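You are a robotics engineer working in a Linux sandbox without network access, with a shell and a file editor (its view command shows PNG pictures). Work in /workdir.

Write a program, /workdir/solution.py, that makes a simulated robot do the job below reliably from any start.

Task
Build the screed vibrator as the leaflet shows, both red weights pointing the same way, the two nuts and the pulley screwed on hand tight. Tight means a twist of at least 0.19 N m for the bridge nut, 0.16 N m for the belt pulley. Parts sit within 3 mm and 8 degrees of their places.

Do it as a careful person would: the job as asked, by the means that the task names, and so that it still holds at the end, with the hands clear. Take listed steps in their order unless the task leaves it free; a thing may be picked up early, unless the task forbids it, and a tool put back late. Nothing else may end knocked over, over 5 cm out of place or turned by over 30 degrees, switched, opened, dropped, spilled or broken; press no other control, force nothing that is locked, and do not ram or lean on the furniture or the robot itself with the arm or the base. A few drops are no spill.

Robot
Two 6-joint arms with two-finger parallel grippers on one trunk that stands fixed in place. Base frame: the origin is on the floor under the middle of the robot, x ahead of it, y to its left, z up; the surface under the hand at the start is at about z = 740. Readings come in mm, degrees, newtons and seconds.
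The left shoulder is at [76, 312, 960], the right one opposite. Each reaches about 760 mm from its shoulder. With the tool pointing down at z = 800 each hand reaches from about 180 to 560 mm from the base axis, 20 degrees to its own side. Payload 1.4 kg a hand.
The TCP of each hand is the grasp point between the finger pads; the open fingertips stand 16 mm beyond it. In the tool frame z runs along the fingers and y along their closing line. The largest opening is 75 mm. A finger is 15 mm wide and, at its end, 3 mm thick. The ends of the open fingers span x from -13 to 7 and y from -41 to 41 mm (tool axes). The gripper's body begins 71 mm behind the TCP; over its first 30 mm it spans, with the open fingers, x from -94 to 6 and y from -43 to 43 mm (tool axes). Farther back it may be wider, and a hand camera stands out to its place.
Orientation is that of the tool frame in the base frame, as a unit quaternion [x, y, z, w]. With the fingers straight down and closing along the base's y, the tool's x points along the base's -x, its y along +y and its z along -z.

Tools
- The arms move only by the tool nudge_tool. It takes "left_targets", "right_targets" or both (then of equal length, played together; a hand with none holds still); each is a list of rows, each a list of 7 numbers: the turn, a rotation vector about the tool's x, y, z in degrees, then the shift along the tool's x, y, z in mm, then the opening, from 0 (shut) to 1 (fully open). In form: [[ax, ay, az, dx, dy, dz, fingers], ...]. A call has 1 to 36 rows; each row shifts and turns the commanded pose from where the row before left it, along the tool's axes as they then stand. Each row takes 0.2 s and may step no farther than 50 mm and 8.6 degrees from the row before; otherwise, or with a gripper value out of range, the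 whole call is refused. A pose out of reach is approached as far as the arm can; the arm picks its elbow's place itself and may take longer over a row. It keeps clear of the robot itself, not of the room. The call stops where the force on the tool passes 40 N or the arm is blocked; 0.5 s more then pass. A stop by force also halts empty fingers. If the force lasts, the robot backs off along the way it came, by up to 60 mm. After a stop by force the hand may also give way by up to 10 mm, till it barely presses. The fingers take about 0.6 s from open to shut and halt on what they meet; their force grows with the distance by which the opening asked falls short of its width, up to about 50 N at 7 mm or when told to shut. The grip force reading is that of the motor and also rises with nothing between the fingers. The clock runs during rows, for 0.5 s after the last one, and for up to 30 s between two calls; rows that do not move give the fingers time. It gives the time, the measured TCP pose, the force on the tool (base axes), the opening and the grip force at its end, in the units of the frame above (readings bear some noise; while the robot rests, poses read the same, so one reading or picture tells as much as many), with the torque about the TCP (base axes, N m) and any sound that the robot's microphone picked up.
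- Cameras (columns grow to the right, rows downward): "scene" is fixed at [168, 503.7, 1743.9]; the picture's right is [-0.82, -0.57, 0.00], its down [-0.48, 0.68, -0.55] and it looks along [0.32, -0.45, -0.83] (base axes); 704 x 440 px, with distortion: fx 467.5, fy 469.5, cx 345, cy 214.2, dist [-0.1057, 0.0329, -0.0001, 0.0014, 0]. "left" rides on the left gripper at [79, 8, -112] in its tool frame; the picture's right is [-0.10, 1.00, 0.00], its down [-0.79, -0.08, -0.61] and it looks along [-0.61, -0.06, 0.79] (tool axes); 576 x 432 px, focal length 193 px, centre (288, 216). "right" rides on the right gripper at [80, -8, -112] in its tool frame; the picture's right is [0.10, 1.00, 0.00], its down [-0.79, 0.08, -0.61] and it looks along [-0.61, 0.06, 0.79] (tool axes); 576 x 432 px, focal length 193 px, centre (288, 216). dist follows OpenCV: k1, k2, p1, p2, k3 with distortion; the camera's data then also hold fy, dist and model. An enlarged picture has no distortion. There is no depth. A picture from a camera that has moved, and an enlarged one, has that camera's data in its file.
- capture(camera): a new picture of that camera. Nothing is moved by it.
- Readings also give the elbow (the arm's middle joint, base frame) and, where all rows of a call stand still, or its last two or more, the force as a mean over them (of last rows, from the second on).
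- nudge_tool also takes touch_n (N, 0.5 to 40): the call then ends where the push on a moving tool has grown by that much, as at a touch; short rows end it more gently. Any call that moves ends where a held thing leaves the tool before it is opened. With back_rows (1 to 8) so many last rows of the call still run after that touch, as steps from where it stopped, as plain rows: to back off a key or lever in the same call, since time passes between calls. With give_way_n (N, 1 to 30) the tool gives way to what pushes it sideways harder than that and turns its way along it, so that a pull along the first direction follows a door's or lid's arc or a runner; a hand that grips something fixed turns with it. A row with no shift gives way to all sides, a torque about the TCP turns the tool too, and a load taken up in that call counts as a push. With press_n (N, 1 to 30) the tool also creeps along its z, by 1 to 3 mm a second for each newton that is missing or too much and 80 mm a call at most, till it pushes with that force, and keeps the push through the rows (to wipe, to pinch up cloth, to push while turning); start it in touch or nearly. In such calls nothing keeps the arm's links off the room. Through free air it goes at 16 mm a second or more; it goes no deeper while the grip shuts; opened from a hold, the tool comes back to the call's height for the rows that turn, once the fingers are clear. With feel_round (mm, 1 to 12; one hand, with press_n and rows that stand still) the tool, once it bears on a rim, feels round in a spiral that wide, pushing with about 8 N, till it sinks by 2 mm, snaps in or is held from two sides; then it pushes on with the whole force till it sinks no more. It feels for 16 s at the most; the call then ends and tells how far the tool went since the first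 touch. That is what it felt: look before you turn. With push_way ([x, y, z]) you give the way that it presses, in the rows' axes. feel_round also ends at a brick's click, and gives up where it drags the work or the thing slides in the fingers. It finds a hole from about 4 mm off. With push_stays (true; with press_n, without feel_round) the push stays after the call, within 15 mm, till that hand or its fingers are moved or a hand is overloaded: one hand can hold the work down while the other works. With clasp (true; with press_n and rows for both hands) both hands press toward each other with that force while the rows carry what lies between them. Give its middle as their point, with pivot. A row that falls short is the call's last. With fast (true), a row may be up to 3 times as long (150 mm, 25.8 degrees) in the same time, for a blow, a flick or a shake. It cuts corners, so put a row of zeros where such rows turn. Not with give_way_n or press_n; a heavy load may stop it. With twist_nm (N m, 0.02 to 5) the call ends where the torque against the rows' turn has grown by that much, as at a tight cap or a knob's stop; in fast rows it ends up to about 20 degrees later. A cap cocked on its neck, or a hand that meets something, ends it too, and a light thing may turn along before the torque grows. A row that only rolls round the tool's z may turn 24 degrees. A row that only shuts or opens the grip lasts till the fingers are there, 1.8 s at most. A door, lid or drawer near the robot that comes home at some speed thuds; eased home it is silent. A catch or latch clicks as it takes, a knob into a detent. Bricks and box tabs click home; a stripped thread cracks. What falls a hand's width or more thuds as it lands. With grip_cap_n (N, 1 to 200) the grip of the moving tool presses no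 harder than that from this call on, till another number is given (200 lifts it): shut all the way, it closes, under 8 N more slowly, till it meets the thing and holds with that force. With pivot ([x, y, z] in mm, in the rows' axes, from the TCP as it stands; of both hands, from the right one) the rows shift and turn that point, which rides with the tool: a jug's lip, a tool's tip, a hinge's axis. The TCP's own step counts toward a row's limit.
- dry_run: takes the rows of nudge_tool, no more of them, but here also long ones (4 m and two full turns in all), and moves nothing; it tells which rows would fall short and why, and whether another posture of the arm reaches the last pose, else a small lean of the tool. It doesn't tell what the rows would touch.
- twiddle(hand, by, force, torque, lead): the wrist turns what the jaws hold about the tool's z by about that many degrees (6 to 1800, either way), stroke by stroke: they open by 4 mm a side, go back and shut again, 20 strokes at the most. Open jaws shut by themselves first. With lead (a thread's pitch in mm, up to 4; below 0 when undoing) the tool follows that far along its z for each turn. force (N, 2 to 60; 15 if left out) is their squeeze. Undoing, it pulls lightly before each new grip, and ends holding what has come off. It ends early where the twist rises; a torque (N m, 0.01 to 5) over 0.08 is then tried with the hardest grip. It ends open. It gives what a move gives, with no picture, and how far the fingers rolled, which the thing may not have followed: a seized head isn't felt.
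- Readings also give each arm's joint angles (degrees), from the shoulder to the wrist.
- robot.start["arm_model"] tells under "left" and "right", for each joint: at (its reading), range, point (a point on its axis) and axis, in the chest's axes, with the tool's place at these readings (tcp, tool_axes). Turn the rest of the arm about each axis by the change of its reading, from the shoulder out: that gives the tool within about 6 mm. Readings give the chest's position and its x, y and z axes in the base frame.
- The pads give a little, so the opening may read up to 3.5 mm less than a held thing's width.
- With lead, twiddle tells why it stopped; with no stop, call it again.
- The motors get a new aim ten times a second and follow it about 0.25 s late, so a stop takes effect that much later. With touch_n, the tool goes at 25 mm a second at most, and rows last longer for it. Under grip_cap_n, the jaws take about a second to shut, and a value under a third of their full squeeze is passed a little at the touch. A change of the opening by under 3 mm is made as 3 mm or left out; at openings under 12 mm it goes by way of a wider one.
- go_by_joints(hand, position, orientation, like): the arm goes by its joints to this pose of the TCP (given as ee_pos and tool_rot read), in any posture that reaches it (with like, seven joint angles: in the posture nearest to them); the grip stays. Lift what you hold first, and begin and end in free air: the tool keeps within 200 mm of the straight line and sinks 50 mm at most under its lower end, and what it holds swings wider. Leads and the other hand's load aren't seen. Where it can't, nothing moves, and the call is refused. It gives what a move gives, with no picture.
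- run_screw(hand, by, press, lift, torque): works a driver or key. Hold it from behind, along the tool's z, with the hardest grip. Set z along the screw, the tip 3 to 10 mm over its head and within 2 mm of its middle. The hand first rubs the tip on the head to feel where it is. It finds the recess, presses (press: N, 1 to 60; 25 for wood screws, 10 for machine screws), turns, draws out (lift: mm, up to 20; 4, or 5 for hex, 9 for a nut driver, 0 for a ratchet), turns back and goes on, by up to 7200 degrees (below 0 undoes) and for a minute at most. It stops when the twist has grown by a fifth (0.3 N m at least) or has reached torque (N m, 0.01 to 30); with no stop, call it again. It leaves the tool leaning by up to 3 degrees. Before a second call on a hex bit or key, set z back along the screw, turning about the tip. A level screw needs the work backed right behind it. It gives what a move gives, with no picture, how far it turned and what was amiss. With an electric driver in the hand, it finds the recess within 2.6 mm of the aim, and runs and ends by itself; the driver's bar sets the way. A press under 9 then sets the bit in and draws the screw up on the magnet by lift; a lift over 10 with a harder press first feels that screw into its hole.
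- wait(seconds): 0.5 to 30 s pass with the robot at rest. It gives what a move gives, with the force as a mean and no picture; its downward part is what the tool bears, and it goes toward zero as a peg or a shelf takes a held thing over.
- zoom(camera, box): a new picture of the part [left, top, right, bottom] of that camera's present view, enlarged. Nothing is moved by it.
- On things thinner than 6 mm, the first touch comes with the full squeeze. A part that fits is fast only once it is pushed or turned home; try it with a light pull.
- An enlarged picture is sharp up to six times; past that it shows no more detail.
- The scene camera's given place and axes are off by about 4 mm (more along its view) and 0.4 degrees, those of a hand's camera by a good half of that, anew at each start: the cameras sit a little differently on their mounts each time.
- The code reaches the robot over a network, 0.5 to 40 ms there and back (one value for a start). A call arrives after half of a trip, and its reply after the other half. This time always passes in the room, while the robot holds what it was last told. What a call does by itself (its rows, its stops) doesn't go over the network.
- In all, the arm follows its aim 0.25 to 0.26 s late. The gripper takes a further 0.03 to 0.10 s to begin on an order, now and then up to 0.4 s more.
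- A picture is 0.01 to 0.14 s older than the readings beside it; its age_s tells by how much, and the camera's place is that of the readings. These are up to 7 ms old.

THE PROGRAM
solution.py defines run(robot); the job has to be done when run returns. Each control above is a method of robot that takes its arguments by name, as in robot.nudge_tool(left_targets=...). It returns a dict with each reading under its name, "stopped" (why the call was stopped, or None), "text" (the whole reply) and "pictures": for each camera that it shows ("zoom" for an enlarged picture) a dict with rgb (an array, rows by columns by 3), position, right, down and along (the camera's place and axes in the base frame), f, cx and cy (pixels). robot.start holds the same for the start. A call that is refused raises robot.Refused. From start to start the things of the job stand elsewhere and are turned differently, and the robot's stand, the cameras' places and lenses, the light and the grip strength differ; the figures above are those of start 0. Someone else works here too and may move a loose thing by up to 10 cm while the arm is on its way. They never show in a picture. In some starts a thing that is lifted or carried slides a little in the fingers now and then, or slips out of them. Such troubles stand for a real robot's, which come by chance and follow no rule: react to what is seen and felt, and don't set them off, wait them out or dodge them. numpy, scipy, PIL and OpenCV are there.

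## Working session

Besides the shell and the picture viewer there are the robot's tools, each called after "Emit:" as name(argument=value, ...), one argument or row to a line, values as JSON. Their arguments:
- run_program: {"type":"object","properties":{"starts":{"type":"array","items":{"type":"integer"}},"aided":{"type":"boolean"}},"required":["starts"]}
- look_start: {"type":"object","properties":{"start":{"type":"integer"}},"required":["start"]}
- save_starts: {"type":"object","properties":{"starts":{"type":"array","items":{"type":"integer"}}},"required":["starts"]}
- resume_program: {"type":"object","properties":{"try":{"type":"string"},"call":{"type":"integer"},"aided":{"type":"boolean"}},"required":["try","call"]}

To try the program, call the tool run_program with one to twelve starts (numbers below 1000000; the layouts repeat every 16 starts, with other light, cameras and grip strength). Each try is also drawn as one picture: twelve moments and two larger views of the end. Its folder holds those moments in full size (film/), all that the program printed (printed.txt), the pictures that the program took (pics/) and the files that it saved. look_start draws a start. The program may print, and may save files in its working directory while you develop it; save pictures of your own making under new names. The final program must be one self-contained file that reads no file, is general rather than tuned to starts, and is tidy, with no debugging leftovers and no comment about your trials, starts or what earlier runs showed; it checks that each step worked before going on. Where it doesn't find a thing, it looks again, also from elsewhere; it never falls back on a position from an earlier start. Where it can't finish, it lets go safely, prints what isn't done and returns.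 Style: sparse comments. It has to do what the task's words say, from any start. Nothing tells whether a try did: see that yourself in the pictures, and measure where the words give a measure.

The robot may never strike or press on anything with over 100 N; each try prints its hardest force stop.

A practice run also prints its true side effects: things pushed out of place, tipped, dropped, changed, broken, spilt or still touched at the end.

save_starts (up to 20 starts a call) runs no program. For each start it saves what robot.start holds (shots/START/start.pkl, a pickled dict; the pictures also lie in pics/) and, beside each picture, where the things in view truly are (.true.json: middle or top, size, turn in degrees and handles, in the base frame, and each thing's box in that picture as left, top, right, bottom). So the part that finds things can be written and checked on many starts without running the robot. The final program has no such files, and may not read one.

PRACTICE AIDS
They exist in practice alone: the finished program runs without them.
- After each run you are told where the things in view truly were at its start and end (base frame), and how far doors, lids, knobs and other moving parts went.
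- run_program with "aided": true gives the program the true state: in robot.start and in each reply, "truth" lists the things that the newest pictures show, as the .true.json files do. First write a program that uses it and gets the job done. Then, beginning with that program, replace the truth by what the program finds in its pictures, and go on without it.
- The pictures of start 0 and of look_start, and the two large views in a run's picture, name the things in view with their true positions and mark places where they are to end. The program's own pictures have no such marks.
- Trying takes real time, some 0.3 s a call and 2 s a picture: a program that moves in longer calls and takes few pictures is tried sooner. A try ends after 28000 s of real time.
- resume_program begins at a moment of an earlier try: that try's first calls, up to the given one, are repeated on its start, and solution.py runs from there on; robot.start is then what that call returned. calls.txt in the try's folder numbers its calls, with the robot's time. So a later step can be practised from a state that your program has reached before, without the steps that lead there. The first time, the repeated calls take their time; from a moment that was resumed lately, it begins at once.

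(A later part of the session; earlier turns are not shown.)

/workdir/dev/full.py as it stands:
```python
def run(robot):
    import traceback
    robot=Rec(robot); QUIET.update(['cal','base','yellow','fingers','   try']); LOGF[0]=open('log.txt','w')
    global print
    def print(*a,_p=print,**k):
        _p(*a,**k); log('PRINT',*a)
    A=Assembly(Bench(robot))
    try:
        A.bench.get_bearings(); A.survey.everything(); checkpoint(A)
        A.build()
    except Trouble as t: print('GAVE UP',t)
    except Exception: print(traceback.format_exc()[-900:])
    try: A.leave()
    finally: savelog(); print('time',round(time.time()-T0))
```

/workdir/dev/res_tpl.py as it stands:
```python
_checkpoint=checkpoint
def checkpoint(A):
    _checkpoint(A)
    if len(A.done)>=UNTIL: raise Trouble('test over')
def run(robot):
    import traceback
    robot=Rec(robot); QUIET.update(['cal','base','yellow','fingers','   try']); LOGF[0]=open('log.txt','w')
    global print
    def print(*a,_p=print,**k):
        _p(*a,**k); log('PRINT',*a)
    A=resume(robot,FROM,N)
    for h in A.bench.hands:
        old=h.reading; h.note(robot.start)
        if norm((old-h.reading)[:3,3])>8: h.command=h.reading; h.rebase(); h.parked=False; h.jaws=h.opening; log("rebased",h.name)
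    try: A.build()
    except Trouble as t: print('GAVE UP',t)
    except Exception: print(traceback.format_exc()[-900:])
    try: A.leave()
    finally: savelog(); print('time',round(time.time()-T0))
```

```bash
cd /workdir && ls && wc -l src/*.py && cat build.py && cat res.sh
```

```text
build.py
dev
mont.py
pics
res.sh
runs
shots
solution.py
src
src_047
src_048
src_050
src_053
src_056
start0
v
   164 src/a_geo.py
   322 src/b_shapes.py
   146 src/c_vision.py
   246 src/d_hand.py
   267 src/e_bench.py
   215 src/f_survey.py
   264 src/g_plan.py
   224 src/h_skills.py
   513 src/i_job.py
  2361 total
#!/usr/bin/env python3
"""build.py [main]  : dev build with dev/<main>.py appended;  build.py final : strip #DBG"""
import sys,glob,re,os
os.chdir('/workdir')
src=''.join(open(f).read() for f in sorted(glob.glob('src/*.py')))
mode=sys.argv[1] if len(sys.argv)>1 else 'lib'
open('dev/lib.py','w').write(src+open('dev/dbg.py').read())
if mode=='final':
    src=''.join(l for l in src.splitlines(True) if '#DBG' not in l).rstrip()+'\n'
    open('solution.py','w').write(src)
elif mode!='lib':
    open('solution.py','w').write(src+open('dev/dbg.py').read()+open(f'dev/{mode}.py').read())
#!/bin/bash
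# res.sh run N until
cd /workdir; (cat dev/full.py; echo "FROM,N,UNTIL='/workdir/runs/$1',$2,$3"; cat dev/res_tpl.py) > dev/res.py; python3 build.py res
```

```bash
cd /workdir && cat src/h_skills.py
```

```text
# ---------------------------------------------------------------- taking and moving parts

def twin_near(kind, pose, like):
    """Of the poses in which a thing looks the same, the one turned most like another."""
    turn = bearing_of((inv(pose) @ like)[:, 0])
    return pose @ spin(turn - wrap(turn, kind.period) if kind.period else turn)


class Handler:
    """Takes parts, sets them down, drags them and lays them flat."""

    def __init__(self, bench, survey):
        self.bench, self.survey = bench, survey

    def sight(self, hand, part, radius):
        """The pose of a loose part in a fresh picture, or None."""
        kind = part.kind
        view = hand.look(part.middle(), max(kind.radius, kind.height / 2) + radius + 5)
        camera, others = hand.camera(view), self.bench.screens(view, [part])
        turns = (0,) if not kind.period else range(0, kind.period, 6) if radius > 20 else (-8, -4, 0, 4, 8)
        lifts = (-12, -6, 0, 6, 12) if radius > 20 else (-5, 0, 5) if radius > 8 else (0,)
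        fit = view.locate(kind, inv(camera) @ part.pose, radius, (0.7, 0.7, 6, 9, 9, 6), turns, lifts,
                          max(0.6, kind.radius / 60, radius / 45), others)
        log("sight", kind.name, radius, fit.quality, fit.seen, (camera @ fit.pose)[:3, 3] - part.pose[:3, 3])  #DBG
        keep("sight", view, kind.shape, fit.pose, others)  #DBG
        if fit.quality < kind.sure - 0.1 * (radius < 8) or fit.seen < 0.35:
            return None
        return twin_near(kind, camera @ fit.pose if part.perched else upright(camera @ fit.pose), part.pose)

    def approach(self, hand, part, grip, jaws):
        """Hovers over a part and brings its pose, its neighbours' and the hand's up to date."""
        bench = self.bench
        hand.fix, hand.jaws = np.eye(4), jaws
        rise = max(hover_over(part.kind), bench.height_to_clear(part.pose))
        bench.travel(hand, hand.joints_for(shift(z=rise) @ part.pose @ grip))
        oriented = norm(part.middle() - bench.base.middle()) < 170 and bench.orient(hand, 0.1 if part.perched else 0.5)
        seen = self.sight(hand, part, 13)
        if seen is None:
            seen = self.sight(hand, part, 40)
        if seen is None or any(norm((p.pose - seen)[:3, 3]) < 15 for p in bench.parts if p is not part and p.state == "loose"):
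            part.state = "lost"
            raise Trouble(f"the {part.kind.name} is not where it was")
        error = (part.pose - seen)[:3, 3]
        error = shift(*error) if not oriented and norm(error) < 15 else shift(z=0 if part.perched else error[2])
        hand.fix, part.pose = error @ hand.fix, error @ seen
        cloud = apply(part.pose @ grip, gripper_cloud(jaws))
        for other in bench.parts:
            if other is not part and other.state == "loose" and Obstacles(other.boxes(), 0).clearance(cloud) < 14:
                if (seen := self.sight(hand, other, 13)) is not None:
                    other.pose = shift(z=(other.pose - seen)[2, 3]) @ seen

    def close_in(self, hand, part, grip, low):
        hand.settle(shift(z=hover_over(part.kind)) @ part.pose @ grip, 2.5, 3)
        hand.settle(shift(z=low) @ part.pose @ grip, 1.5, 3)
        seen = self.sight(hand, part, 6)
        if seen is None:
            raise Trouble(f"the {part.kind.name} is not where it was")
        error = shift(*(part.pose - seen)[:3, 3])
        hand.fix, part.pose = error @ hand.fix, error @ seen
        hand.settle(shift(z=low) @ part.pose @ grip, 1.3)

    def take(self, part, plan):
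        hand, kind, bench = plan.hand, part.kind, self.bench
        self.approach(hand, part, plan.grip, min(kind.width + 2 * plan.gap, FULL_OPENING))
        if Planner(bench, part, 1.5).rate(hand, part.pose @ plan.grip, hand.jaws, (0, 14, hover_over(kind))) is None:
            raise Trouble(f"there is no room to take the {kind.name}")
        self.close_in(hand, part, plan.grip, np.clip(kind.height - kind.tip + 7, 15, 25))
        goal = part.pose @ plan.grip
        hand.settle(shift(z=3) @ goal, 2.5, 2, 6)
        hand.settle(goal, 1.0, 4)
        log("grip error", *hand.error(goal, PAD))  #DBG
        miss = hand.error(goal, PAD)[0]
        if norm(miss[:2]) > 3.5 or not -3.2 < miss[2] < 8:
            raise Trouble(f"the fingers did not get around the {kind.name}")
        part.grip, part.in_hand = plan.grip, inv(hand.pose()) @ part.pose
        part.in_hand[1, 3] = inv(plan.grip)[1, 3]
        hand.set_jaws(0)
        hand.held, part.state, part.perched = part, "held", False
        hand.lift(max(28, bench.height_to_clear(part.pose)))
        self.inspect(hand)

    def inspect(self, hand):
        """Measures how the held part sits in the fingers; tells how far its origin had shifted."""
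        part, kind = hand.held, hand.held.kind
        view = hand.look(apply(hand.pose() @ part.in_hand, (*kind.middle, kind.height / 2)), max(kind.radius, kind.height / 2) + 9)
        if not hand.grips(kind):
            raise Trouble(f"the {kind.name} is not in the fingers")
        view.blockers.pop()
        shape, into, others = [*kind.shape, *kind.flanks], inv(hand.eye), self.bench.screens(view)
        fit = view.refine(shape, into @ part.in_hand, (3,) * 6, (9, 7, 5, 4, 3, 2, 1.5, 1, 1), others)
        if fit.quality < kind.sure + 0.1:
            poses, cell = [into @ about(PAD, ry(pivot)) @ part.in_hand for pivot in range(-36, 37, 4)], max(0.5, kind.bulk / 65)
            wider = view.find(shape, poses, disc(22 * cell, cell) @ into[:3, [0, 2, 1]].T, cell, (3,) * 6, others, 5)
            fit = max(fit, wider, key=lambda f: f.quality - 0.004 * norm(rotvec(part.grip @ hand.eye @ f.pose)[:2]))
        moved = inv(part.in_hand) @ hand.eye @ fit.pose
        keep("held", view, shape, fit.pose, others)  #DBG
        log("held", kind.name, fit.quality, fit.seen, moved[:3, 3], rotvec(moved), hand.opening)  #DBG
        if fit.quality < 0.45:
            raise Trouble(f"the {kind.name} sits askew in the fingers")
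        part.in_hand = hand.eye @ fit.pose
        return norm(moved[:3, 3])

    def let_go(self, hand, state):
        part, bench = hand.held, self.bench
        hand.push(part.in_hand[:3, 3], -0.5 * UP)
        obstacles, width = bench.obstacles(), part.kind.width
        gap = next((gap for gap in (10, 7) if obstacles.clearance(apply(hand.pose(), gripper_cloud(width + 2 * gap))) > 2.5), RELEASE_GAP)
        part.pose, part.state, hand.held = hand.pose() @ part.in_hand, state, None
        hand.set_jaws(width + 2 * gap)

    def put_down(self, hand, goal):
        part, bench = hand.held, self.bench
        hand.fix, planned = np.eye(4), part.in_hand
        bench.travel(hand, hand.joints_for(shift(z=45) @ goal @ inv(part.in_hand)))
        with suppress(Trouble):
            self.inspect(hand)
        if Planner(bench, part, 2.5).placing(hand, inv(part.in_hand), [goal], (0, 18)) is None:
            part.in_hand = planned
        hand.settle(shift(z=18) @ goal @ inv(part.in_hand), 1.5, 4)
        hand.lower(part.in_hand[:3, 3], -UP, 45, 1.5)
        self.let_go(hand, "loose")
        if part.kind is LYING_SHAFT and lean_of(goal) > 45:
            part.kind, part.pose = SHAFT, part.pose @ LAID_DOWN
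        part.pose = bench.grounded(upright(part.pose))
        log("put down", part.kind.name, part.pose[:3, 3], bearing_of(part.pose[:, 0]))  #DBG
        hand.slide(shift(z=hover_over(part.kind) + 10), 8)

    def drag(self, part, plan):
        hand, move = plan.hand, plan.goal @ inv(part.pose)
        self.approach(hand, part, plan.grip, 0)
        self.close_in(hand, part, plan.grip, 10)
        tip = lowest_tip(hand.pose()[:3, :3])
        hand.lower(tip, -UP, 20, 1)
        hand.pull(tip, move[:3, 3], 7)
        hand.push(tip, 0 * UP)
        part.pose = shift(*(apply(hand.pose(), tip) - apply(part.pose @ plan.grip, tip))[:2]) @ part.pose
        part.pose, part.perched = self.bench.grounded(upright(part.pose)), False
        hand.slide(shift(z=45), 8)
        if (seen := self.sight(hand, part, 40)) is not None:
            part.pose = self.bench.grounded(seen)

    def topple(self, part, plan):
        hand, fall = plan.hand, inv(part.pose) @ plan.goal
        self.approach(hand, part, plan.grip, 0)
        self.close_in(hand, part, plan.grip, 0.26 * part.kind.height + 10)
        for move in toppling_path(part.kind, np.sign(fall[1, 3])):
            hand.settle(part.pose @ move @ plan.grip, 1.5, 3, 3)
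        hand.slide(shift(z=30), 8)
        part.kind, part.pose = part.kind.flat, part.pose @ fall
        if (seen := self.sight(hand, part, 40)) is None:
            part.state = "lost"
            raise Trouble(f"the {part.kind.name} is not seen lying flat")
        part.pose = self.bench.grounded(seen)

    def choose(self, name, finishes_of, slack):
        """The part to move next and how, or None."""
        bench = self.bench
        for part in bench.parts:
            if part.kind.flat and part.state == "loose" and (plan := Planner(bench, part, slack).toppling()):
                return part, plan
        loose = [part for part in bench.parts if part.kind.name == name and part.state == "loose"]
        planners = [Planner(bench, part, slack) for part in [part for part in loose if part.perched] or loose]
        finishes = {p: p.standing() if p.kind is LYING_SHAFT else finishes_of(p) for p in planners}
        if not any(finishes.values()):
            return None
        ways = (lambda p: p.from_pose(p.part.pose, finishes[p]),
                lambda p: (starts := p.starts(p.part.pose)) and finishes[p] and p.detour(starts, finishes[p]),
                lambda p: name != "shaft" and p.dragging())
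        for way in ways:
            if options := [(p.part, plan) for p in planners if (plan := way(p))]:
                return max(options, key=lambda option: option[1].score)
        wanted = planners[0].part
        for part in sorted(bench.parts, key=lambda part: norm(part.middle() - wanted.middle())):
            if part.state == "loose" and part is not wanted and part.kind is not BLOCK and norm(part.middle() - wanted.middle()) < 140:
                if plan := Planner(bench, part, slack).clearing(wanted.middle()):
                    return part, plan
        if wanted.kind is LYING_SHAFT and (plan := planners[0].dragging()):
            return wanted, plan
        return None

    def fetch(self, name, finishes_of):
        """Takes a part in a grip with which it can be fitted, moving it or others first if need be."""
        for _ in range(8):
            choice = self.choose(name, finishes_of, 0) or self.choose(name, finishes_of, 1.5)
            if choice is None:
                raise Trouble(f"no hand can bring the {name} to its place")
            part, plan = choice
            log("plan", part.kind.name, part.middle()[:2], plan.hand.name, plan.action, plan.score, "gap", plan.gap, "tilt", 180 - lean_of(plan.grip), "to", plan.goal[:2, 3], plan.stroke)  #DBG
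            if shove := {"drag": self.drag, "topple": self.topple}.get(plan.action):
                shove(part, plan)
                continue
            self.take(part, plan)
            if plan.action == "fit":
                return plan
            self.put_down(plan.hand, plan.goal)
        raise Trouble(f"the {name} could not be brought within reach")

    def free_hands(self):
        """After trouble: sets down what is still held and lifts the hands clear."""
        bench = self.bench
        for hand in bench.hands:
            if hand.parked:
                continue
            bench.failures.append((hand, hand.pose()))
            part = hand.held
            if part and not hand.grips(part.kind):
                part.pose, part.state, hand.held = bench.grounded(upright(hand.pose() @ part.in_hand)), "lost", None
            hand.push(PAD, 0 * UP)
            if not hand.held:
                hand.set_jaws(hand.opening + 2 * RELEASE_GAP)
            tips = apply(hand.pose(), PAD)
            hand.lift(max(bench.level + 70 - tips[2], bench.height_to_clear(shift(*tips)) + 15))
            if hand.held:
                self.set_aside(hand)

    def set_aside(self, hand):
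        part = hand.held
        for in_hand in (part.in_hand, inv(part.grip)):
            if plan := Planner(self.bench, part, 1.5).aside([Plan(0, hand, inv(in_hand))]):
                part.in_hand = in_hand
                return self.put_down(hand, plan.goal)
        raise Trouble(f"there is no place to put the {part.kind.name} down")
```

```bash
cd /workdir && cat src/a_geo.py src/d_hand.py
```

```text
"""Assembles the screed vibrator with two soft arms, guided by their hand cameras.

Poses are 4x4 matrices in mm and degrees. The arms' joint offsets are calibrated on the
fixed base plate, and every fine move is corrected from edge fits of the parts' outlines.
"""
from contextlib import suppress
from dataclasses import dataclass, replace
from itertools import permutations, product, takewhile

import cv2
import numpy as np
from scipy.optimize import least_squares
from scipy.spatial import ConvexHull
from scipy.spatial.transform import Rotation

SIDE = {"left": 1, "right": -1}
NOMINAL_BENCH = 740.0
UP = np.array([0.0, 0.0, 1.0])


class Trouble(Exception):
    """A step did not work out."""


# ---------------------------------------------------------------- frames and kinematics

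def cos_sin(angle):
    return np.cos(np.radians(angle)), np.sin(np.radians(angle))


def rx(angle):
    c, s = cos_sin(angle)
    return np.array([[1, 0, 0], [0, c, -s], [0, s, c]])


def ry(angle):
    c, s = cos_sin(angle)
    return np.array([[c, 0, s], [0, 1, 0], [-s, 0, c]])


def rz(angle):
    c, s = cos_sin(angle)
    return np.array([[c, -s, 0], [s, c, 0], [0, 0, 1]])


def rot(vector):
    return cv2.Rodrigues(np.radians(np.asarray(vector, float)))[0]


def rotvec(T):
    return Rotation.from_matrix(T[:3, :3]).as_rotvec(degrees=True)


def frame(R=None, p=(0, 0, 0)):
    T = np.eye(4)
    if R is not None:
        T[:3, :3] = R
    T[:3, 3] = p
    return T


def shift(x=0.0, y=0.0, z=0.0):
    return frame(p=(x, y, z))


def spin(angle):
    return frame(rz(angle))


def inv(T):
    return frame(T[:3, :3].T, -T[:3, :3].T @ T[:3, 3])


def apply(T, points):
    return np.asarray(points, float) @ T[:3, :3].T + T[:3, 3]


def norm(v):
    return float(np.linalg.norm(v))


def wrap(angle, period=360):
    return (angle + period / 2) % period - period / 2


def bearing_of(v):
    return float(np.degrees(np.arctan2(v[1], v[0])))


def lean_of(T):
    return float(np.degrees(np.arccos(np.clip(T[2, 2], -1, 1))))


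def upright(T):
    axis = np.cross(T[:3, 2], UP)
    return frame(rot(axis / max(norm(axis), 1e-9) * lean_of(T)) @ T[:3, :3], T[:3, 3])


def about(point, R):
    return shift(*point) @ frame(R) @ shift(*np.negative(point))


def tool_axes(heading, tilt, roll=0):
    """Fingers down, then tilted to point along the heading; the camera trails."""
    return rz(heading) @ ry(180 - tilt) @ rz(roll)


def between(A, B, step, turn):
    """Poses from A (left out) to B, at most step and turn apart."""
    D = inv(A) @ B
    v = rotvec(D)
    n = int(max(1, np.ceil(norm(D[:3, 3]) / step), np.ceil(norm(v) / turn)))
    return [A @ frame(rot(v * i / n), D[:3, 3] * i / n) for i in range(1, n + 1)]


def eased(A, B, step, turn):
    """The same with the last step drawn out, so that a soft arm does not overshoot."""
    poses = [A, *between(A, B, step, turn)]
    D = inv(poses[-2]) @ B
    return poses[1:-1] + [poses[-2] @ frame(rot(share * rotvec(D)), share * D[:3, 3]) for share in (0.6, 0.88, 1)]


UPPER_ARM, FOREARM, WRIST, HAND = 264.0, np.array([-60.0, 0, 245]), 74.0, np.array([44, 0, 166.4])


def shoulder(side):
    return np.array([60.0, 300.0 * side, 960.0])


def forward(side, q):
    pitch = ry(q[1] + q[2] + q[3])
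    R = pitch @ rx(q[4]) @ rz(q[5])
    p = (20, 0, 0) + UPPER_ARM * ry(q[1])[:, 2] + ry(q[1] + q[2]) @ FOREARM + WRIST * pitch[:, 2] + R @ HAND
    return frame(rz(q[0]), shoulder(side)) @ frame(R, p)


def inverse(side, T):
    """Joint angles for a tool pose; beyond reach the elbow comes out straight."""
    w = T[:3, 3] - T[:3, :3] @ HAND - shoulder(side)
    swing = bearing_of(w)
    M = rz(-swing) @ T[:3, :3]
    pitch = np.arctan2(M[0, 2], M[2, 2]) % (2 * np.pi)
    r, z = np.hypot(w[0], w[1]) - 20 - WRIST * np.sin(pitch), w[2] - WRIST * np.cos(pitch)
    fore = norm(FOREARM)
    bend = np.arccos(np.clip((r * r + z * z - UPPER_ARM ** 2 - fore ** 2) / (2 * UPPER_ARM * fore), -1, 1))
    lift = np.arctan2(r, z) - np.arctan2(fore * np.sin(bend), UPPER_ARM + fore * np.cos(bend))
    elbow = bend + np.arctan2(-FOREARM[0], FOREARM[2])
    rest = lift, elbow, pitch - lift - elbow, -np.arcsin(np.clip(M[1, 2], -1, 1)), np.arctan2(M[1, 0], M[1, 1])
    return np.array([swing, *np.degrees(rest)])


def joint_margin(side, q):
    low, high = (-66, -80, 24, -85, -82, -114), (140, 112, 165, 85, 82, 114)
    q = q * (side, 1, 1, 1, 1, 1)
    return float(min(((q - low) * (1, 1, 0.5, 1, 1, 1)).min(), (high - q).min()))


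def reachable(side, T):
    """The pose itself, or one near it that keeps the joints off their ends."""
    q = inverse(side, T)
    allowed = np.clip(q, (-145, -86, 17, -87, -87, -117), (145, 116, 173, 87, 87, 117))
    return T if (q == allowed).all() else forward(side, allowed)


# ---------------------------------------------------------------- one arm

STIFFNESS = np.array([80, 80, 80, 10, 10, 10]) * 1000 * np.radians(1) ** 2    # N mm per square degree
TWIST_STOP, SLIP_STOP = "torque", "left the tool"


class Hand:
    """An arm with its gripper and camera. Poses are true ones unless they are called readings."""

    def __init__(self, robot, name):
        self.robot, self.name, self.side = robot, name, SIDE[name]
        self.note(robot.start)
        self.command, self.jaws = self.reading, FULL_OPENING
        self.mount = inv(self.reading) @ View(robot.start["pictures"][name]).told
        self.eye, self.flange, self.offsets = self.mount, np.eye(4), np.zeros(6)
        self.fix = np.eye(4)      # what the last picture of the base adds to the model
        self.held = None
        self.parked, self.resting = False, True

    def note(self, reply):
        n = self.name
        if n + "_ee_pos" in reply:
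            self.reading = frame(Rotation.from_quat(reply[n + "_tool_rot"]).as_matrix(), reply[n + "_ee_pos"])
            self.opening, self.angles = reply[n + "_opening"], reply[n + "_joint angles"]
            self.force, self.torque = np.array(reply[n + "_ft_force"]), np.array(reply[n + "_torque"])

    def model(self, joints):
        return forward(self.side, joints + self.offsets) @ self.flange

    def pose(self):
        return self.fix @ self.model(inverse(self.side, self.reading))

    def joints_for(self, T):
        return inverse(self.side, inv(self.fix) @ T @ inv(self.flange)) - self.offsets

    def reading_for(self, T):
        return forward(self.side, self.joints_for(T))

    def margin(self, T):
        return joint_margin(self.side, self.joints_for(T))

    def rows(self, readings):
        """Rows at the controller's resolution; the command follows them."""
        rows = []
        for target in readings:
            D = inv(self.command) @ target
            turn, step = rotvec(D).round(2), D[:3, 3].round(1)
            self.command = self.command @ frame(rot(turn), step)
            rows.append([float(v) for v in (*turn, *step, self.jaws / FULL_OPENING)])
        return rows

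    def play(self, readings, **options):
        """Commands these readings row by row; tells why the arm stopped early, if it did."""
        self.parked, self.resting = False, False
        readings = [reachable(self.side, T) for T in readings]
        path = [T for A, B in zip([self.command, *readings], readings) for T in between(A, B, 45, 8.3)]
        for i in range(0, len(path), 36):
            before = self.command
            try:
                reply = self.robot.nudge_tool(**{self.name + "_targets": self.rows(path[i:i + 36])}, **options)
            except self.robot.Refused as refusal:
                self.command = before
                raise Trouble(f"a move was refused ({refusal})") from None
            self.note(reply)
            if "out of reach" in reply["text"]: log("REACH", [l[:200] for l in reply["text"].split("\n") if "out of reach" in l])  #DBG
            if stopped := reply["stopped"] or "out of reach" in reply["text"] and "out of reach":
                self.command = self.reading
                if "torque" not in stopped: log("stopped", self.name, stopped[:110])  #DBG
                if not any(cause in stopped for cause in (TWIST_STOP, SLIP_STOP)):
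                    self.rebase()
                if self.held and SLIP_STOP in stopped:
                    raise Trouble(f"the {self.held.kind.name} slipped out")
                return stopped
        return ""

    def rebase(self):
        """Makes the present pose the command, which is not known once rows have fallen short."""
        with suppress(self.robot.Refused):
            self.note(self.robot.go_by_joints(hand=self.name, position=self.reading[:3, 3].tolist(), like=list(self.angles),
                                              orientation=Rotation.from_matrix(self.reading[:3, :3]).as_quat().tolist()))

    def rest(self):
        """Waits till the soft arm has stopped swinging."""
        for _ in range(6):
            if self.resting:
                break
            before = self.reading
            self.note(self.robot.wait(seconds=0.5))
            change = inv(before) @ self.reading
            self.resting = norm(change[:3, 3]) < 0.5 and norm(rotvec(change)) < 0.15
            if not self.resting: log("swinging", norm(change[:3, 3]), norm(rotvec(change)))  #DBG

    def drive(self, postures, **options):
        return self.play([forward(self.side, q) for q in postures], **options)

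    def jacobian(self, q, point):
        """How a point of the tool moves per degree of each joint."""
        return np.array([apply(self.fix @ self.model(q + e), point) - apply(self.fix @ self.model(q - e), point)
                         for e in np.eye(6) / 2]).T

    def leaning(self, q, point, force):
        """The joints' command with which, standing at q, a point of the tool pushes with this force."""
        return q + self.jacobian(q, point).T @ force / STIFFNESS

    def blend(self, postures, rows=4):
        """Drives through postures, coming over to them from the present command in so many rows."""
        gap = inverse(self.side, self.command) - postures[0]
        return self.drive([q + gap * max(0, 1 - i / rows) for i, q in enumerate(postures, 1)])

    def push(self, point, force):
        return self.blend([self.leaning(inverse(self.side, self.reading), point, force)] * 6)

    def stir(self, T, point, force, aside, twist=0.0, rows=4):
        """Pushes from a pose, turning about the point and circling with a side force that swells and fades."""
        postures = []
        for share in np.r_[0, 0, np.linspace(0, 1, 28), 1]:
            q = self.joints_for(about(apply(T, point), rz(twist * share)) @ T)
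            c, s = cos_sin(1200 * share)
            postures.append(self.leaning(q, point, force + aside * np.sin(np.pi * share) * rz(q[0]) @ (c, s / 2, 0)))
        return self.blend(postures, rows)

    def slide(self, move, step=12.0):
        """Moves by a displacement given in the room's axes, keeping the command's lead."""
        here = self.pose()
        lead = self.reading @ inv(self.command)
        return self.play([inv(lead) @ self.reading_for(T) for T in eased(here, move @ here, step, 6)])

    def lift(self, height):
        """Rises by that much, making up for the sag under a load."""
        self.settle(shift(z=height) @ self.pose(), 7, 3, 8)

    def load(self):
        """The weight that explains how far the tool hangs under its command."""
        J = self.jacobian(inverse(self.side, self.reading), PAD)[2]
        return float(np.clip(J @ self.lead() / (J @ (J / STIFFNESS)), 0, 6))

    def lower(self, point, way, most, force):
        """Moves a point of the tool along a way till it is held back with about this force, or has gone that far."""
        J = self.jacobian(inverse(self.side, self.reading), point).T @ way
        lag = force * J @ (J / STIFFNESS) + 1.5
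        start, sent, gone = apply(self.pose(), point), 0.0, 0.0
        while gone < most and sent - gone < lag:
            step = min(10, lag + 2.5 - max(0, sent - gone))
            if self.slide(shift(*(step * way)), 3.5):
                break
            sent, gone = sent + step, (apply(self.pose(), point) - start) @ way
        return gone

    def turn(self, centre, angle, rise=0.0, step=8.0, down=0.0, aside=0.0, **options):
        """Turns about the upright through the centre, pushing down and along the jaws' closing line."""
        n = int(np.ceil(abs(angle) / step))
        poses = [shift(z=rise * i / n) @ about(centre, rz(angle * i / n)) @ self.pose() for i in [*range(1, n + 1), n]]
        return self.drive([self.leaning(self.joints_for(T), PAD, aside * T[:3, 1] - down * UP) for T in poses], **options)

    def pull(self, point, move, down):
        """Draws a point of the tool along while it bears down."""
        self.push(point, -down * UP)
        poses, force = between(self.pose(), shift(*move) @ self.pose(), 5, 5), down * (0.4 * move / norm(move) - UP)
        return self.blend([self.leaning(self.joints_for(T), point, force) for T in poses + poses[-1:]])

    def heading(self):
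        return bearing_of(self.pose()[:, 1]) - 90

    def error(self, goal, point=(0, 0, 0)):
        """How far a point of the tool and the tool's axes are from where the goal has them."""
        self.rest()
        here = self.pose()
        return apply(goal, point) - apply(here, point), rotvec(goal @ inv(here))

    def lead(self):
        return inverse(self.side, self.command) - inverse(self.side, self.reading)

    def swoop(self, joints, rise):
        """Comes down to a command always by the same path, which makes the joints' lag repeat."""
        end, aside = forward(self.side, joints), rz(joints[0])[:, 1] * 0.35
        path = [shift(*(rise * (h * UP + max(0, 2 * h - 1) * aside))) @ end for h in (1, 0.8, 0.58, 0.39, 0.24, 0.13, 0.05, 0)]
        return self.play(between(self.command, path[0], 10, 4) + path)

    def settle(self, goal, within=1.0, tries=5, step=12.0):
        for _ in range(tries):
            miss, turn = self.error(goal)
            if norm(miss) < within and norm(turn) < within:
                return True
            if self.slide(goal @ inv(self.pose()), step):
                return False
        return norm(self.error(goal)[0]) < 2 * within

    def swing(self, waypoints):
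        """Goes through joint waypoints."""
        path, q = [], inverse(self.side, self.command)
        for target in waypoints:
            for n in range(1, 400):
                leg = [forward(self.side, q + (target - q) * i / n) for i in range(n + 1)]
                steps = [inv(A) @ B for A, B in zip(leg, leg[1:])]
                if all(norm(D[:3, 3]) < 36 and np.trace(D[:3, :3]) > 1 + 2 * cos_sin(7.5)[0] for D in steps):
                    break
            path, q = path + leg[1:], target
        return self.play(path + path[-1:] * 2)

    def set_jaws(self, width):
        self.jaws = float(np.clip(width, 0, FULL_OPENING))
        self.play([self.command] * 2)

    def grips(self, kind):
        return abs(self.opening - kind.width + 1) < 4

    def view_of(self, picture):
        view = View(picture)
        view.hand, view.joints = self, inverse(self.side, view.told @ inv(self.mount))
        view.blockers = [(gripper_hulls(self.opening), inv(self.eye))]
        if self.held:
            view.blockers.append((self.held.kind.shape, inv(self.eye) @ self.held.in_hand))
        return view

    def zoom(self, left, top, width):
        width = int(np.clip(width, 96, 576)) // 4 * 4
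        left, top = int(np.clip(left, 0, 576 - width)), int(np.clip(top, 0, 432 - width * 3 // 4))
        self.rest()
        reply = self.robot.zoom(camera=self.name, box=[left, top, left + width, top + width * 3 // 4])
        return self.view_of(reply["pictures"]["zoom"])

    def look(self, point, radius):
        """A picture enlarged around a ball in the room."""
        self.rest()
        X = apply(inv(self.pose() @ self.eye), point)
        u, v = (288, 216) + 193.4 * X[:2] / max(X[2], 20)
        width = np.clip(2.7 * 193.4 * radius * norm(X) / max(X[2], 20) ** 2, 96, 576)
        return self.zoom(u - width / 2, v - width * 3 / 8, width)

    def camera(self, view):
        return self.fix @ self.model(view.joints) @ self.eye

    def find_fingers(self):
        """Places the camera relative to the fingertips."""
        view, start = self.zoom(180, 135, 216), inv(self.mount)
        view.blockers = []
        nudges = [np.zeros(3), *(3.5 * s * axis for axis in np.eye(3) for s in (-1, 1))]
        fit = max((view.refine(finger_edges(self.opening), start @ shift(*d), (0.1, 0.1, 0.1, 4, 4, 4),
                               (8, 6, 4, 3, 2, 1.5, 1, 1), prior=start) for d in nudges), key=lambda f: f.quality)
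        log("fingers", self.name, fit.quality, (self.mount @ fit.pose)[:3, 3])  #DBG
        keep("fingers", view, finger_edges(self.opening), fit.pose)  #DBG
        if fit.quality > 0.5:
            self.eye = inv(fit.pose)
        return fit.quality > 0.5
```

```bash
cd /workdir && cat src/g_plan.py
```

```text
# ---------------------------------------------------------------- choosing grips

BEST_RATE = 15.6
STEEPEST_FIT = 36
PRESS_JAWS = 28.0
RELEASE_GAP = 4.5
DRAG_LEANS = [*product((0, -15, 15), (-10, 15, 30, 38, 44, 50, 58)), *product((-60, 60, -90, 90, -120, 120), (22, 36))]
DRAG_ROLLS = (0, -30, 30, -55, 55, -85, 85, -108, 108)


def grip_on(kind, turn, tilt):
    """The tool's pose in the part's axes."""
    R = tool_axes(turn, tilt)
    p = (*kind.grip_at, 0) - R @ PAD
    return frame(R, (*p[:2], kind.tip - (TIP_CORNERS @ R[2]).min()))


def lowest_tip(R):
    heights = TIP_CORNERS @ R[2]
    return TIP_CORNERS[heights < heights.min() + 1].mean(0)


def touching(R, point):
    return frame(R, point - R @ lowest_tip(R))


def hooking(R, point):
    T = touching(R, point)
    return shift(*(point - apply(T, TIP_CORNERS.mean(0)))[:2]) @ T


def toppling_path(kind, side):
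    """Shifts of the fingers, in the part's axes; it may slide some way before it tips."""
    return [shift(0, side * way, min(way / 100, 0.17) * kind.height) for way in range(0, 46, 9)]


def hover_over(kind):
    return max(45.0, kind.height - kind.tip + 16)


def screwing_jaws(kind):
    return min(kind.width + 22, FULL_OPENING)


def steps_to(height, start=0.0):
    return tuple(np.linspace(start, height, int((height - start) / 22) + 2))


@dataclass
class Plan:
    score: float
    hand: Hand
    grip: np.ndarray
    gap: float = 0.0         # beside each finger before the grip
    goal: np.ndarray = None
    action: str = "move"     # move it on the bench, fit it, drag it or topple it
    stroke: float = 0.0      # how far the hand can turn it there


def best_of(plans):
    return max(filter(None, plans), key=lambda plan: plan.score, default=None)


class Planner:
    """Rates hand poses for one part among the things as they lie now."""

    def __init__(self, bench, part, slack=0.0, snug=False):
        self.bench, self.part, self.kind, self.slack = bench, part, part.kind, slack
        self.others, self.rated = bench.obstacles([part], snug), {}

    def rate(self, hand, T, opening, rises):
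        """Higher is better; None if the hand cannot move along the upright line there."""
        key = hand.name, opening, rises, (T[:3] * (50, 50, 50, 1)).round().astype(int).tobytes()
        if key not in self.rated:
            self.rated[key] = None
            joints = [hand.joints_for(shift(z=rise) @ T) for rise in (rises[0], rises[-1])]
            margin = min(joint_margin(hand.side, q) for q in joints)
            if margin < -self.slack:
                return None
            cloud = apply(T, gripper_cloud(opening))
            room = cloud[ABOVE_TIPS, 2].min() - self.bench.level - 3
            for rise in rises:
                room = min(room, self.others.clearance(cloud + rise * UP, 14))
                if room < 2.5 - self.slack:
                    return None
            failed = sum(max(0, 1 - norm(rotvec(inv(at) @ T)) / 22) for who, at in self.bench.failures
                         if who is hand and norm((at - T)[:2, 3]) < 50)
            self.rated[key] = (min(room, 12) - 0.5 * max(0, 7 - room) + 0.3 * min(margin, 12) - 0.3 * max(0, 40 - joints[1][2])
                               - 0.02 * abs(joints[0][4:]).sum() - 8 * failed)
        return self.rated[key]

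    def turns(self):
        return self.kind.grip_turns or range(0, 360, 10)

    def grips(self, steepest=90):
        own = Obstacles(self.kind.boxes, 0)
        for turn, tilt in product(self.turns(), self.kind.tilts):
            grip = grip_on(self.kind, turn, tilt)
            if tilt <= steepest and own.clearance(apply(grip, BODY_CLOUD)) > 4:
                yield grip, -0.08 * abs(tilt - 20) - 0.3 * max(0, tilt - 29)

    def picking(self, hand, grip, pose):
        """Score and gap beside each finger for taking the part from that pose, or None."""
        rises = (0, 14, max(hover_over(self.kind), self.bench.height_to_clear(pose)))
        for gap, cost in ((7.0, 0), (4.0, 3)):
            score = self.rate(hand, pose @ grip, min(self.kind.width + 2 * gap, FULL_OPENING), rises)
            if score is not None:
                sight = np.linspace(apply(pose @ grip, hand.eye[:3, 3]) + 18 * UP, apply(pose, (*self.kind.middle, self.kind.height)), 20)
                return score - cost - 0.6 * (8 - max(0, self.others.clearance(sight, 8))), gap
        return None

    def placing(self, hand, grip, goals, rises):
        """Score and goal for the best of the goals, or None."""
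        rated = [(self.rate(hand, goal @ grip, self.kind.width + 2 * RELEASE_GAP, rises), goal) for goal in goals]
        return max((r for r in rated if r[0] is not None), key=lambda r: r[0], default=None)

    def starts(self, pose):
        return [Plan(found[0] + merit, hand, grip, gap=found[1]) for hand in self.bench.hands
                for grip, merit in self.grips() if (found := self.picking(hand, grip, pose))]

    def finishes(self, goals, rises, action="fit"):
        return [Plan(found[0] + merit, hand, grip, goal=found[1], action=action) for hand in self.bench.hands
                for grip, merit in self.grips(STEEPEST_FIT) if (found := self.placing(hand, grip, goals, rises))]

    def standing(self):
        """Finishes that stand the lying shaft up on the bench."""
        spots = [self.spots([side])[:1] for side in SIDE.values()]
        goals = [frame(rz(yaw), spot) @ inv(LAID_DOWN) for spot in sum(spots, []) for yaw in range(0, 360, 15)]
        return self.finishes(goals, steps_to(62), "move")

    def screwing(self, seat, rises):
        """Finishes from which the hand can turn the part by a long stroke, clockwise."""
        kind, plans = self.kind, []
        for hand, tilt in product(self.bench.hands, (15, 22, 29, 36)):
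            headings = bearing_of(seat - shoulder(hand.side)) + np.arange(120, -121, -5)
            tools = [shift(*seat) @ grip_on(kind, heading, tilt) for heading in headings]
            scores = [self.rate(hand, T, screwing_jaws(kind), (0, 15)) for T in tools]
            windows = [(min(first, *scores[i:i + n]) + stroke / 6 - 20, headings[i], stroke)
                       for stroke in range(60, 121, kind.period or 30) for n in [stroke // 5 + 1] for i in range(len(scores) - n + 1)
                       if None not in scores[i:i + n] and (first := self.rate(hand, tools[i], screwing_jaws(kind), rises)) is not None]
            if windows:
                score, heading, stroke = max(windows)
                plans += [Plan(score - 0.15 * abs(tilt - 22), hand, grip_on(kind, turn, tilt), 0, frame(rz(heading - turn), seat),
                               "fit", stroke) for turn in self.turns()]
        return [plan for plan in plans if plan.stroke == max(p.stroke for p in plans)]

    def from_pose(self, pose, finishes):
        """The best of these finishes that can begin at the pose."""
        best = None
        for plan in sorted(finishes, key=lambda p: -p.score):
            if best and plan.score + BEST_RATE < best.score:
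                break
            if found := self.picking(plan.hand, plan.grip, pose):
                best = best_of([best, replace(plan, score=plan.score + found[0], gap=found[1])])
        return best

    def to_pose(self, pose, starts):
        """The best of these starts that can end at the pose on the bench, or at one that looks the same."""
        best, goals = None, [pose @ spin(turn) for turn in range(0, 360, self.kind.period or 10)]
        for plan in sorted(starts, key=lambda p: -p.score):
            if best and plan.score + BEST_RATE < best.score + 1:
                break
            if found := self.placing(plan.hand, plan.grip, goals, (0, hover_over(self.kind))):
                best = best_of([best, replace(plan, score=plan.score + found[0], goal=found[1])])
        return best

    def spots(self, sides, shun=None):
        """Free places on the bench, those first that suit the arms on these sides."""
        grid = np.array(list(product(range(140, 640, 25), range(-700, 701, 25), [self.bench.level + 10])))
        room = self.others.gaps(grid).min(0) - self.kind.radius
        reach = np.array([np.linalg.norm((grid - shoulder(side))[:, :2], axis=1) for side in sides])
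        cost = abs(reach - 370).max(0) + 0.1 * np.linalg.norm(grid - self.part.middle(), axis=1) - 2 * np.minimum(room, 55)
        cost += np.maximum(0, 140 - Obstacles(ROBOT_BOXES, 0).gaps(grid + 50 * UP).min(0))
        usable = (room > 18) & self.bench.supports(grid, self.kind.radius + 50)
        if shun is not None:
            usable &= np.linalg.norm(grid - shun, axis=1) > 150 + self.kind.radius
        return [grid[i] - 10 * UP for i in np.argsort(cost) if usable[i]]

    def poses_at(self, spot):
        return [frame(rz(yaw), spot) @ inv(shift(*self.kind.middle)) for yaw in range(0, self.kind.period or 1, 15)]

    def detour(self, starts, finishes):
        """The first leg of a way over the bench, which changes the hand or the part's heading."""
        best = None
        for n, spot in enumerate(self.spots({best_of(plans).hand.side for plans in (starts, finishes)})[:60:2]):
            for pose in self.poses_at(spot):
                second = self.from_pose(pose, finishes)
                first = second and self.to_pose(pose, starts)
                best = best_of([best, first and replace(first, score=first.score + second.score)])
            if best and n >= 3:
                break
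        return best

    def aside(self, starts, shun=None):
        """A way to any free place."""
        for spot in self.spots([best_of(starts).hand.side], shun)[:60:2]:
            if plan := best_of(self.to_pose(pose, starts) for pose in self.poses_at(spot)):
                return plan
        return None

    def clearing(self, shun):
        """Any way of getting the part away from a point."""
        starts = self.starts(self.part.pose)
        return starts and self.aside(starts, shun) or self.kind.name != "shaft" and self.dragging()

    def pressing(self, point, height, force, jaws):
        """A hand pose, in place of the grip, with both fingertips on either side of the point."""
        plans = []
        for hand, heading, tilt in product(self.bench.hands, range(0, 360, 10), (13, 20, 27, 34)):
            T = touching(tool_axes(heading, tilt), point)
            score = self.rate(hand, T, jaws, steps_to(height))
            if score is not None:
                q = hand.joints_for(T)
                margin = joint_margin(hand.side, hand.leaning(q, lowest_tip(T[:3, :3]), -force * UP))
                plans.append(Plan(score - 0.2 * abs(tilt - 18) - 0.1 * abs(q[4]) + min(margin - 3, 0), hand, T))
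        return best_of(plans)

    def toppling(self):
        """A push with the side of the shut fingers, high against the face of a part that stands on its rim."""
        kind, pose, plans = self.kind, self.part.pose, []
        for side in (1, -1):
            goal = pose @ shift(y=side * (kind.height + kind.flat.height + 20) / 2)
            room = self.others.clearance(apply(goal, kind.flat.surface), 20)
            start = np.array([0, -side * (kind.flat.height / 2 + 11), 0.74 * kind.height])
            for hand, turn, skew, tilt in product(self.bench.hands, (0, 180), (0, -15, 15), kind.flat.tilts):
                grip = touching(tool_axes(turn + skew, tilt), start)
                scores = [self.rate(hand, pose @ move @ grip, 0, (0, 45)) for move in toppling_path(kind, side)]
                if None not in scores:
                    plans.append(Plan(min(scores) + room - 0.2 * abs(skew) - 0.1 * abs(tilt - 20), hand, grip, 0, goal, "topple"))
        return best_of(plans)

    def pulling(self, move, hook):
        """The best hand pose for a straight pull, the shut fingers in the part's bore or else on its top."""
        kind, pose, middle, plans = self.kind, self.part.pose, self.part.middle(), []
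        top = middle + kind.height / 2 * UP + 0.38 * kind.width * move / norm(move)
        for hand, (turn, tilt), roll in product(self.bench.hands, DRAG_LEANS, DRAG_ROLLS):
            R = tool_axes(bearing_of(middle - shoulder(hand.side)) + turn, tilt, roll + turn * (abs(turn) > 45))
            T = hooking(R, apply(pose, kind.height * UP)) if hook else touching(R, top)
            scores = (self.rate(hand, shift(*(share * move)) @ T, 0, (0, 35)) for share in (0, 1, 0.33, 0.67))
            if len(scores := list(takewhile(lambda score: score is not None, scores))) == 4:
                plans.append(Plan(min(scores) - 0.1 * abs(tilt - 15) + 8 * hook, hand, inv(pose) @ T, 0, shift(*move) @ pose, "drag"))
        return best_of(plans)

    def dragging(self):
        """A pull to a place nearer by or with more room, best to one where the part can be taken."""
        kind, middle, snug = self.kind, self.part.middle(), Planner(self.bench, self.part, self.slack, snug=True)
        body, moves = apply(self.part.pose, kind.surface), []
        least = min(self.others.clearance(body) - 1, 8)
        for way in np.c_[arc(1, 0, 345, 24), np.zeros(24)]:
            for length in range(20, 141, 20):
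                room = min(self.others.clearance(body + step * way, 45) for step in (length - 10, length))
                if room < least:
                    break
                reach = min(norm((middle + length * way - shoulder(side))[:2]) for side in SIDE.values())
                if length >= 40 and self.bench.supports((middle + length * way)[None], kind.radius + 40)[0]:
                    moves.append((room - 0.4 * max(0, reach - 590) - 0.4 * max(0, 260 - reach) - 0.08 * length, length * way))
        moves = [move for _, move in sorted(moves, key=lambda rated: -rated[0])[:70]]
        useful = (move for move in moves if self.starts(shift(*move) @ self.part.pose))
        for hook, choice in ((True, useful), (True, moves), (False, moves))[2 * (kind.name == "shaft"):]:
            if plan := next(filter(None, (snug.pulling(move, hook) for move in choice)), None):
                return plan
        return None
```

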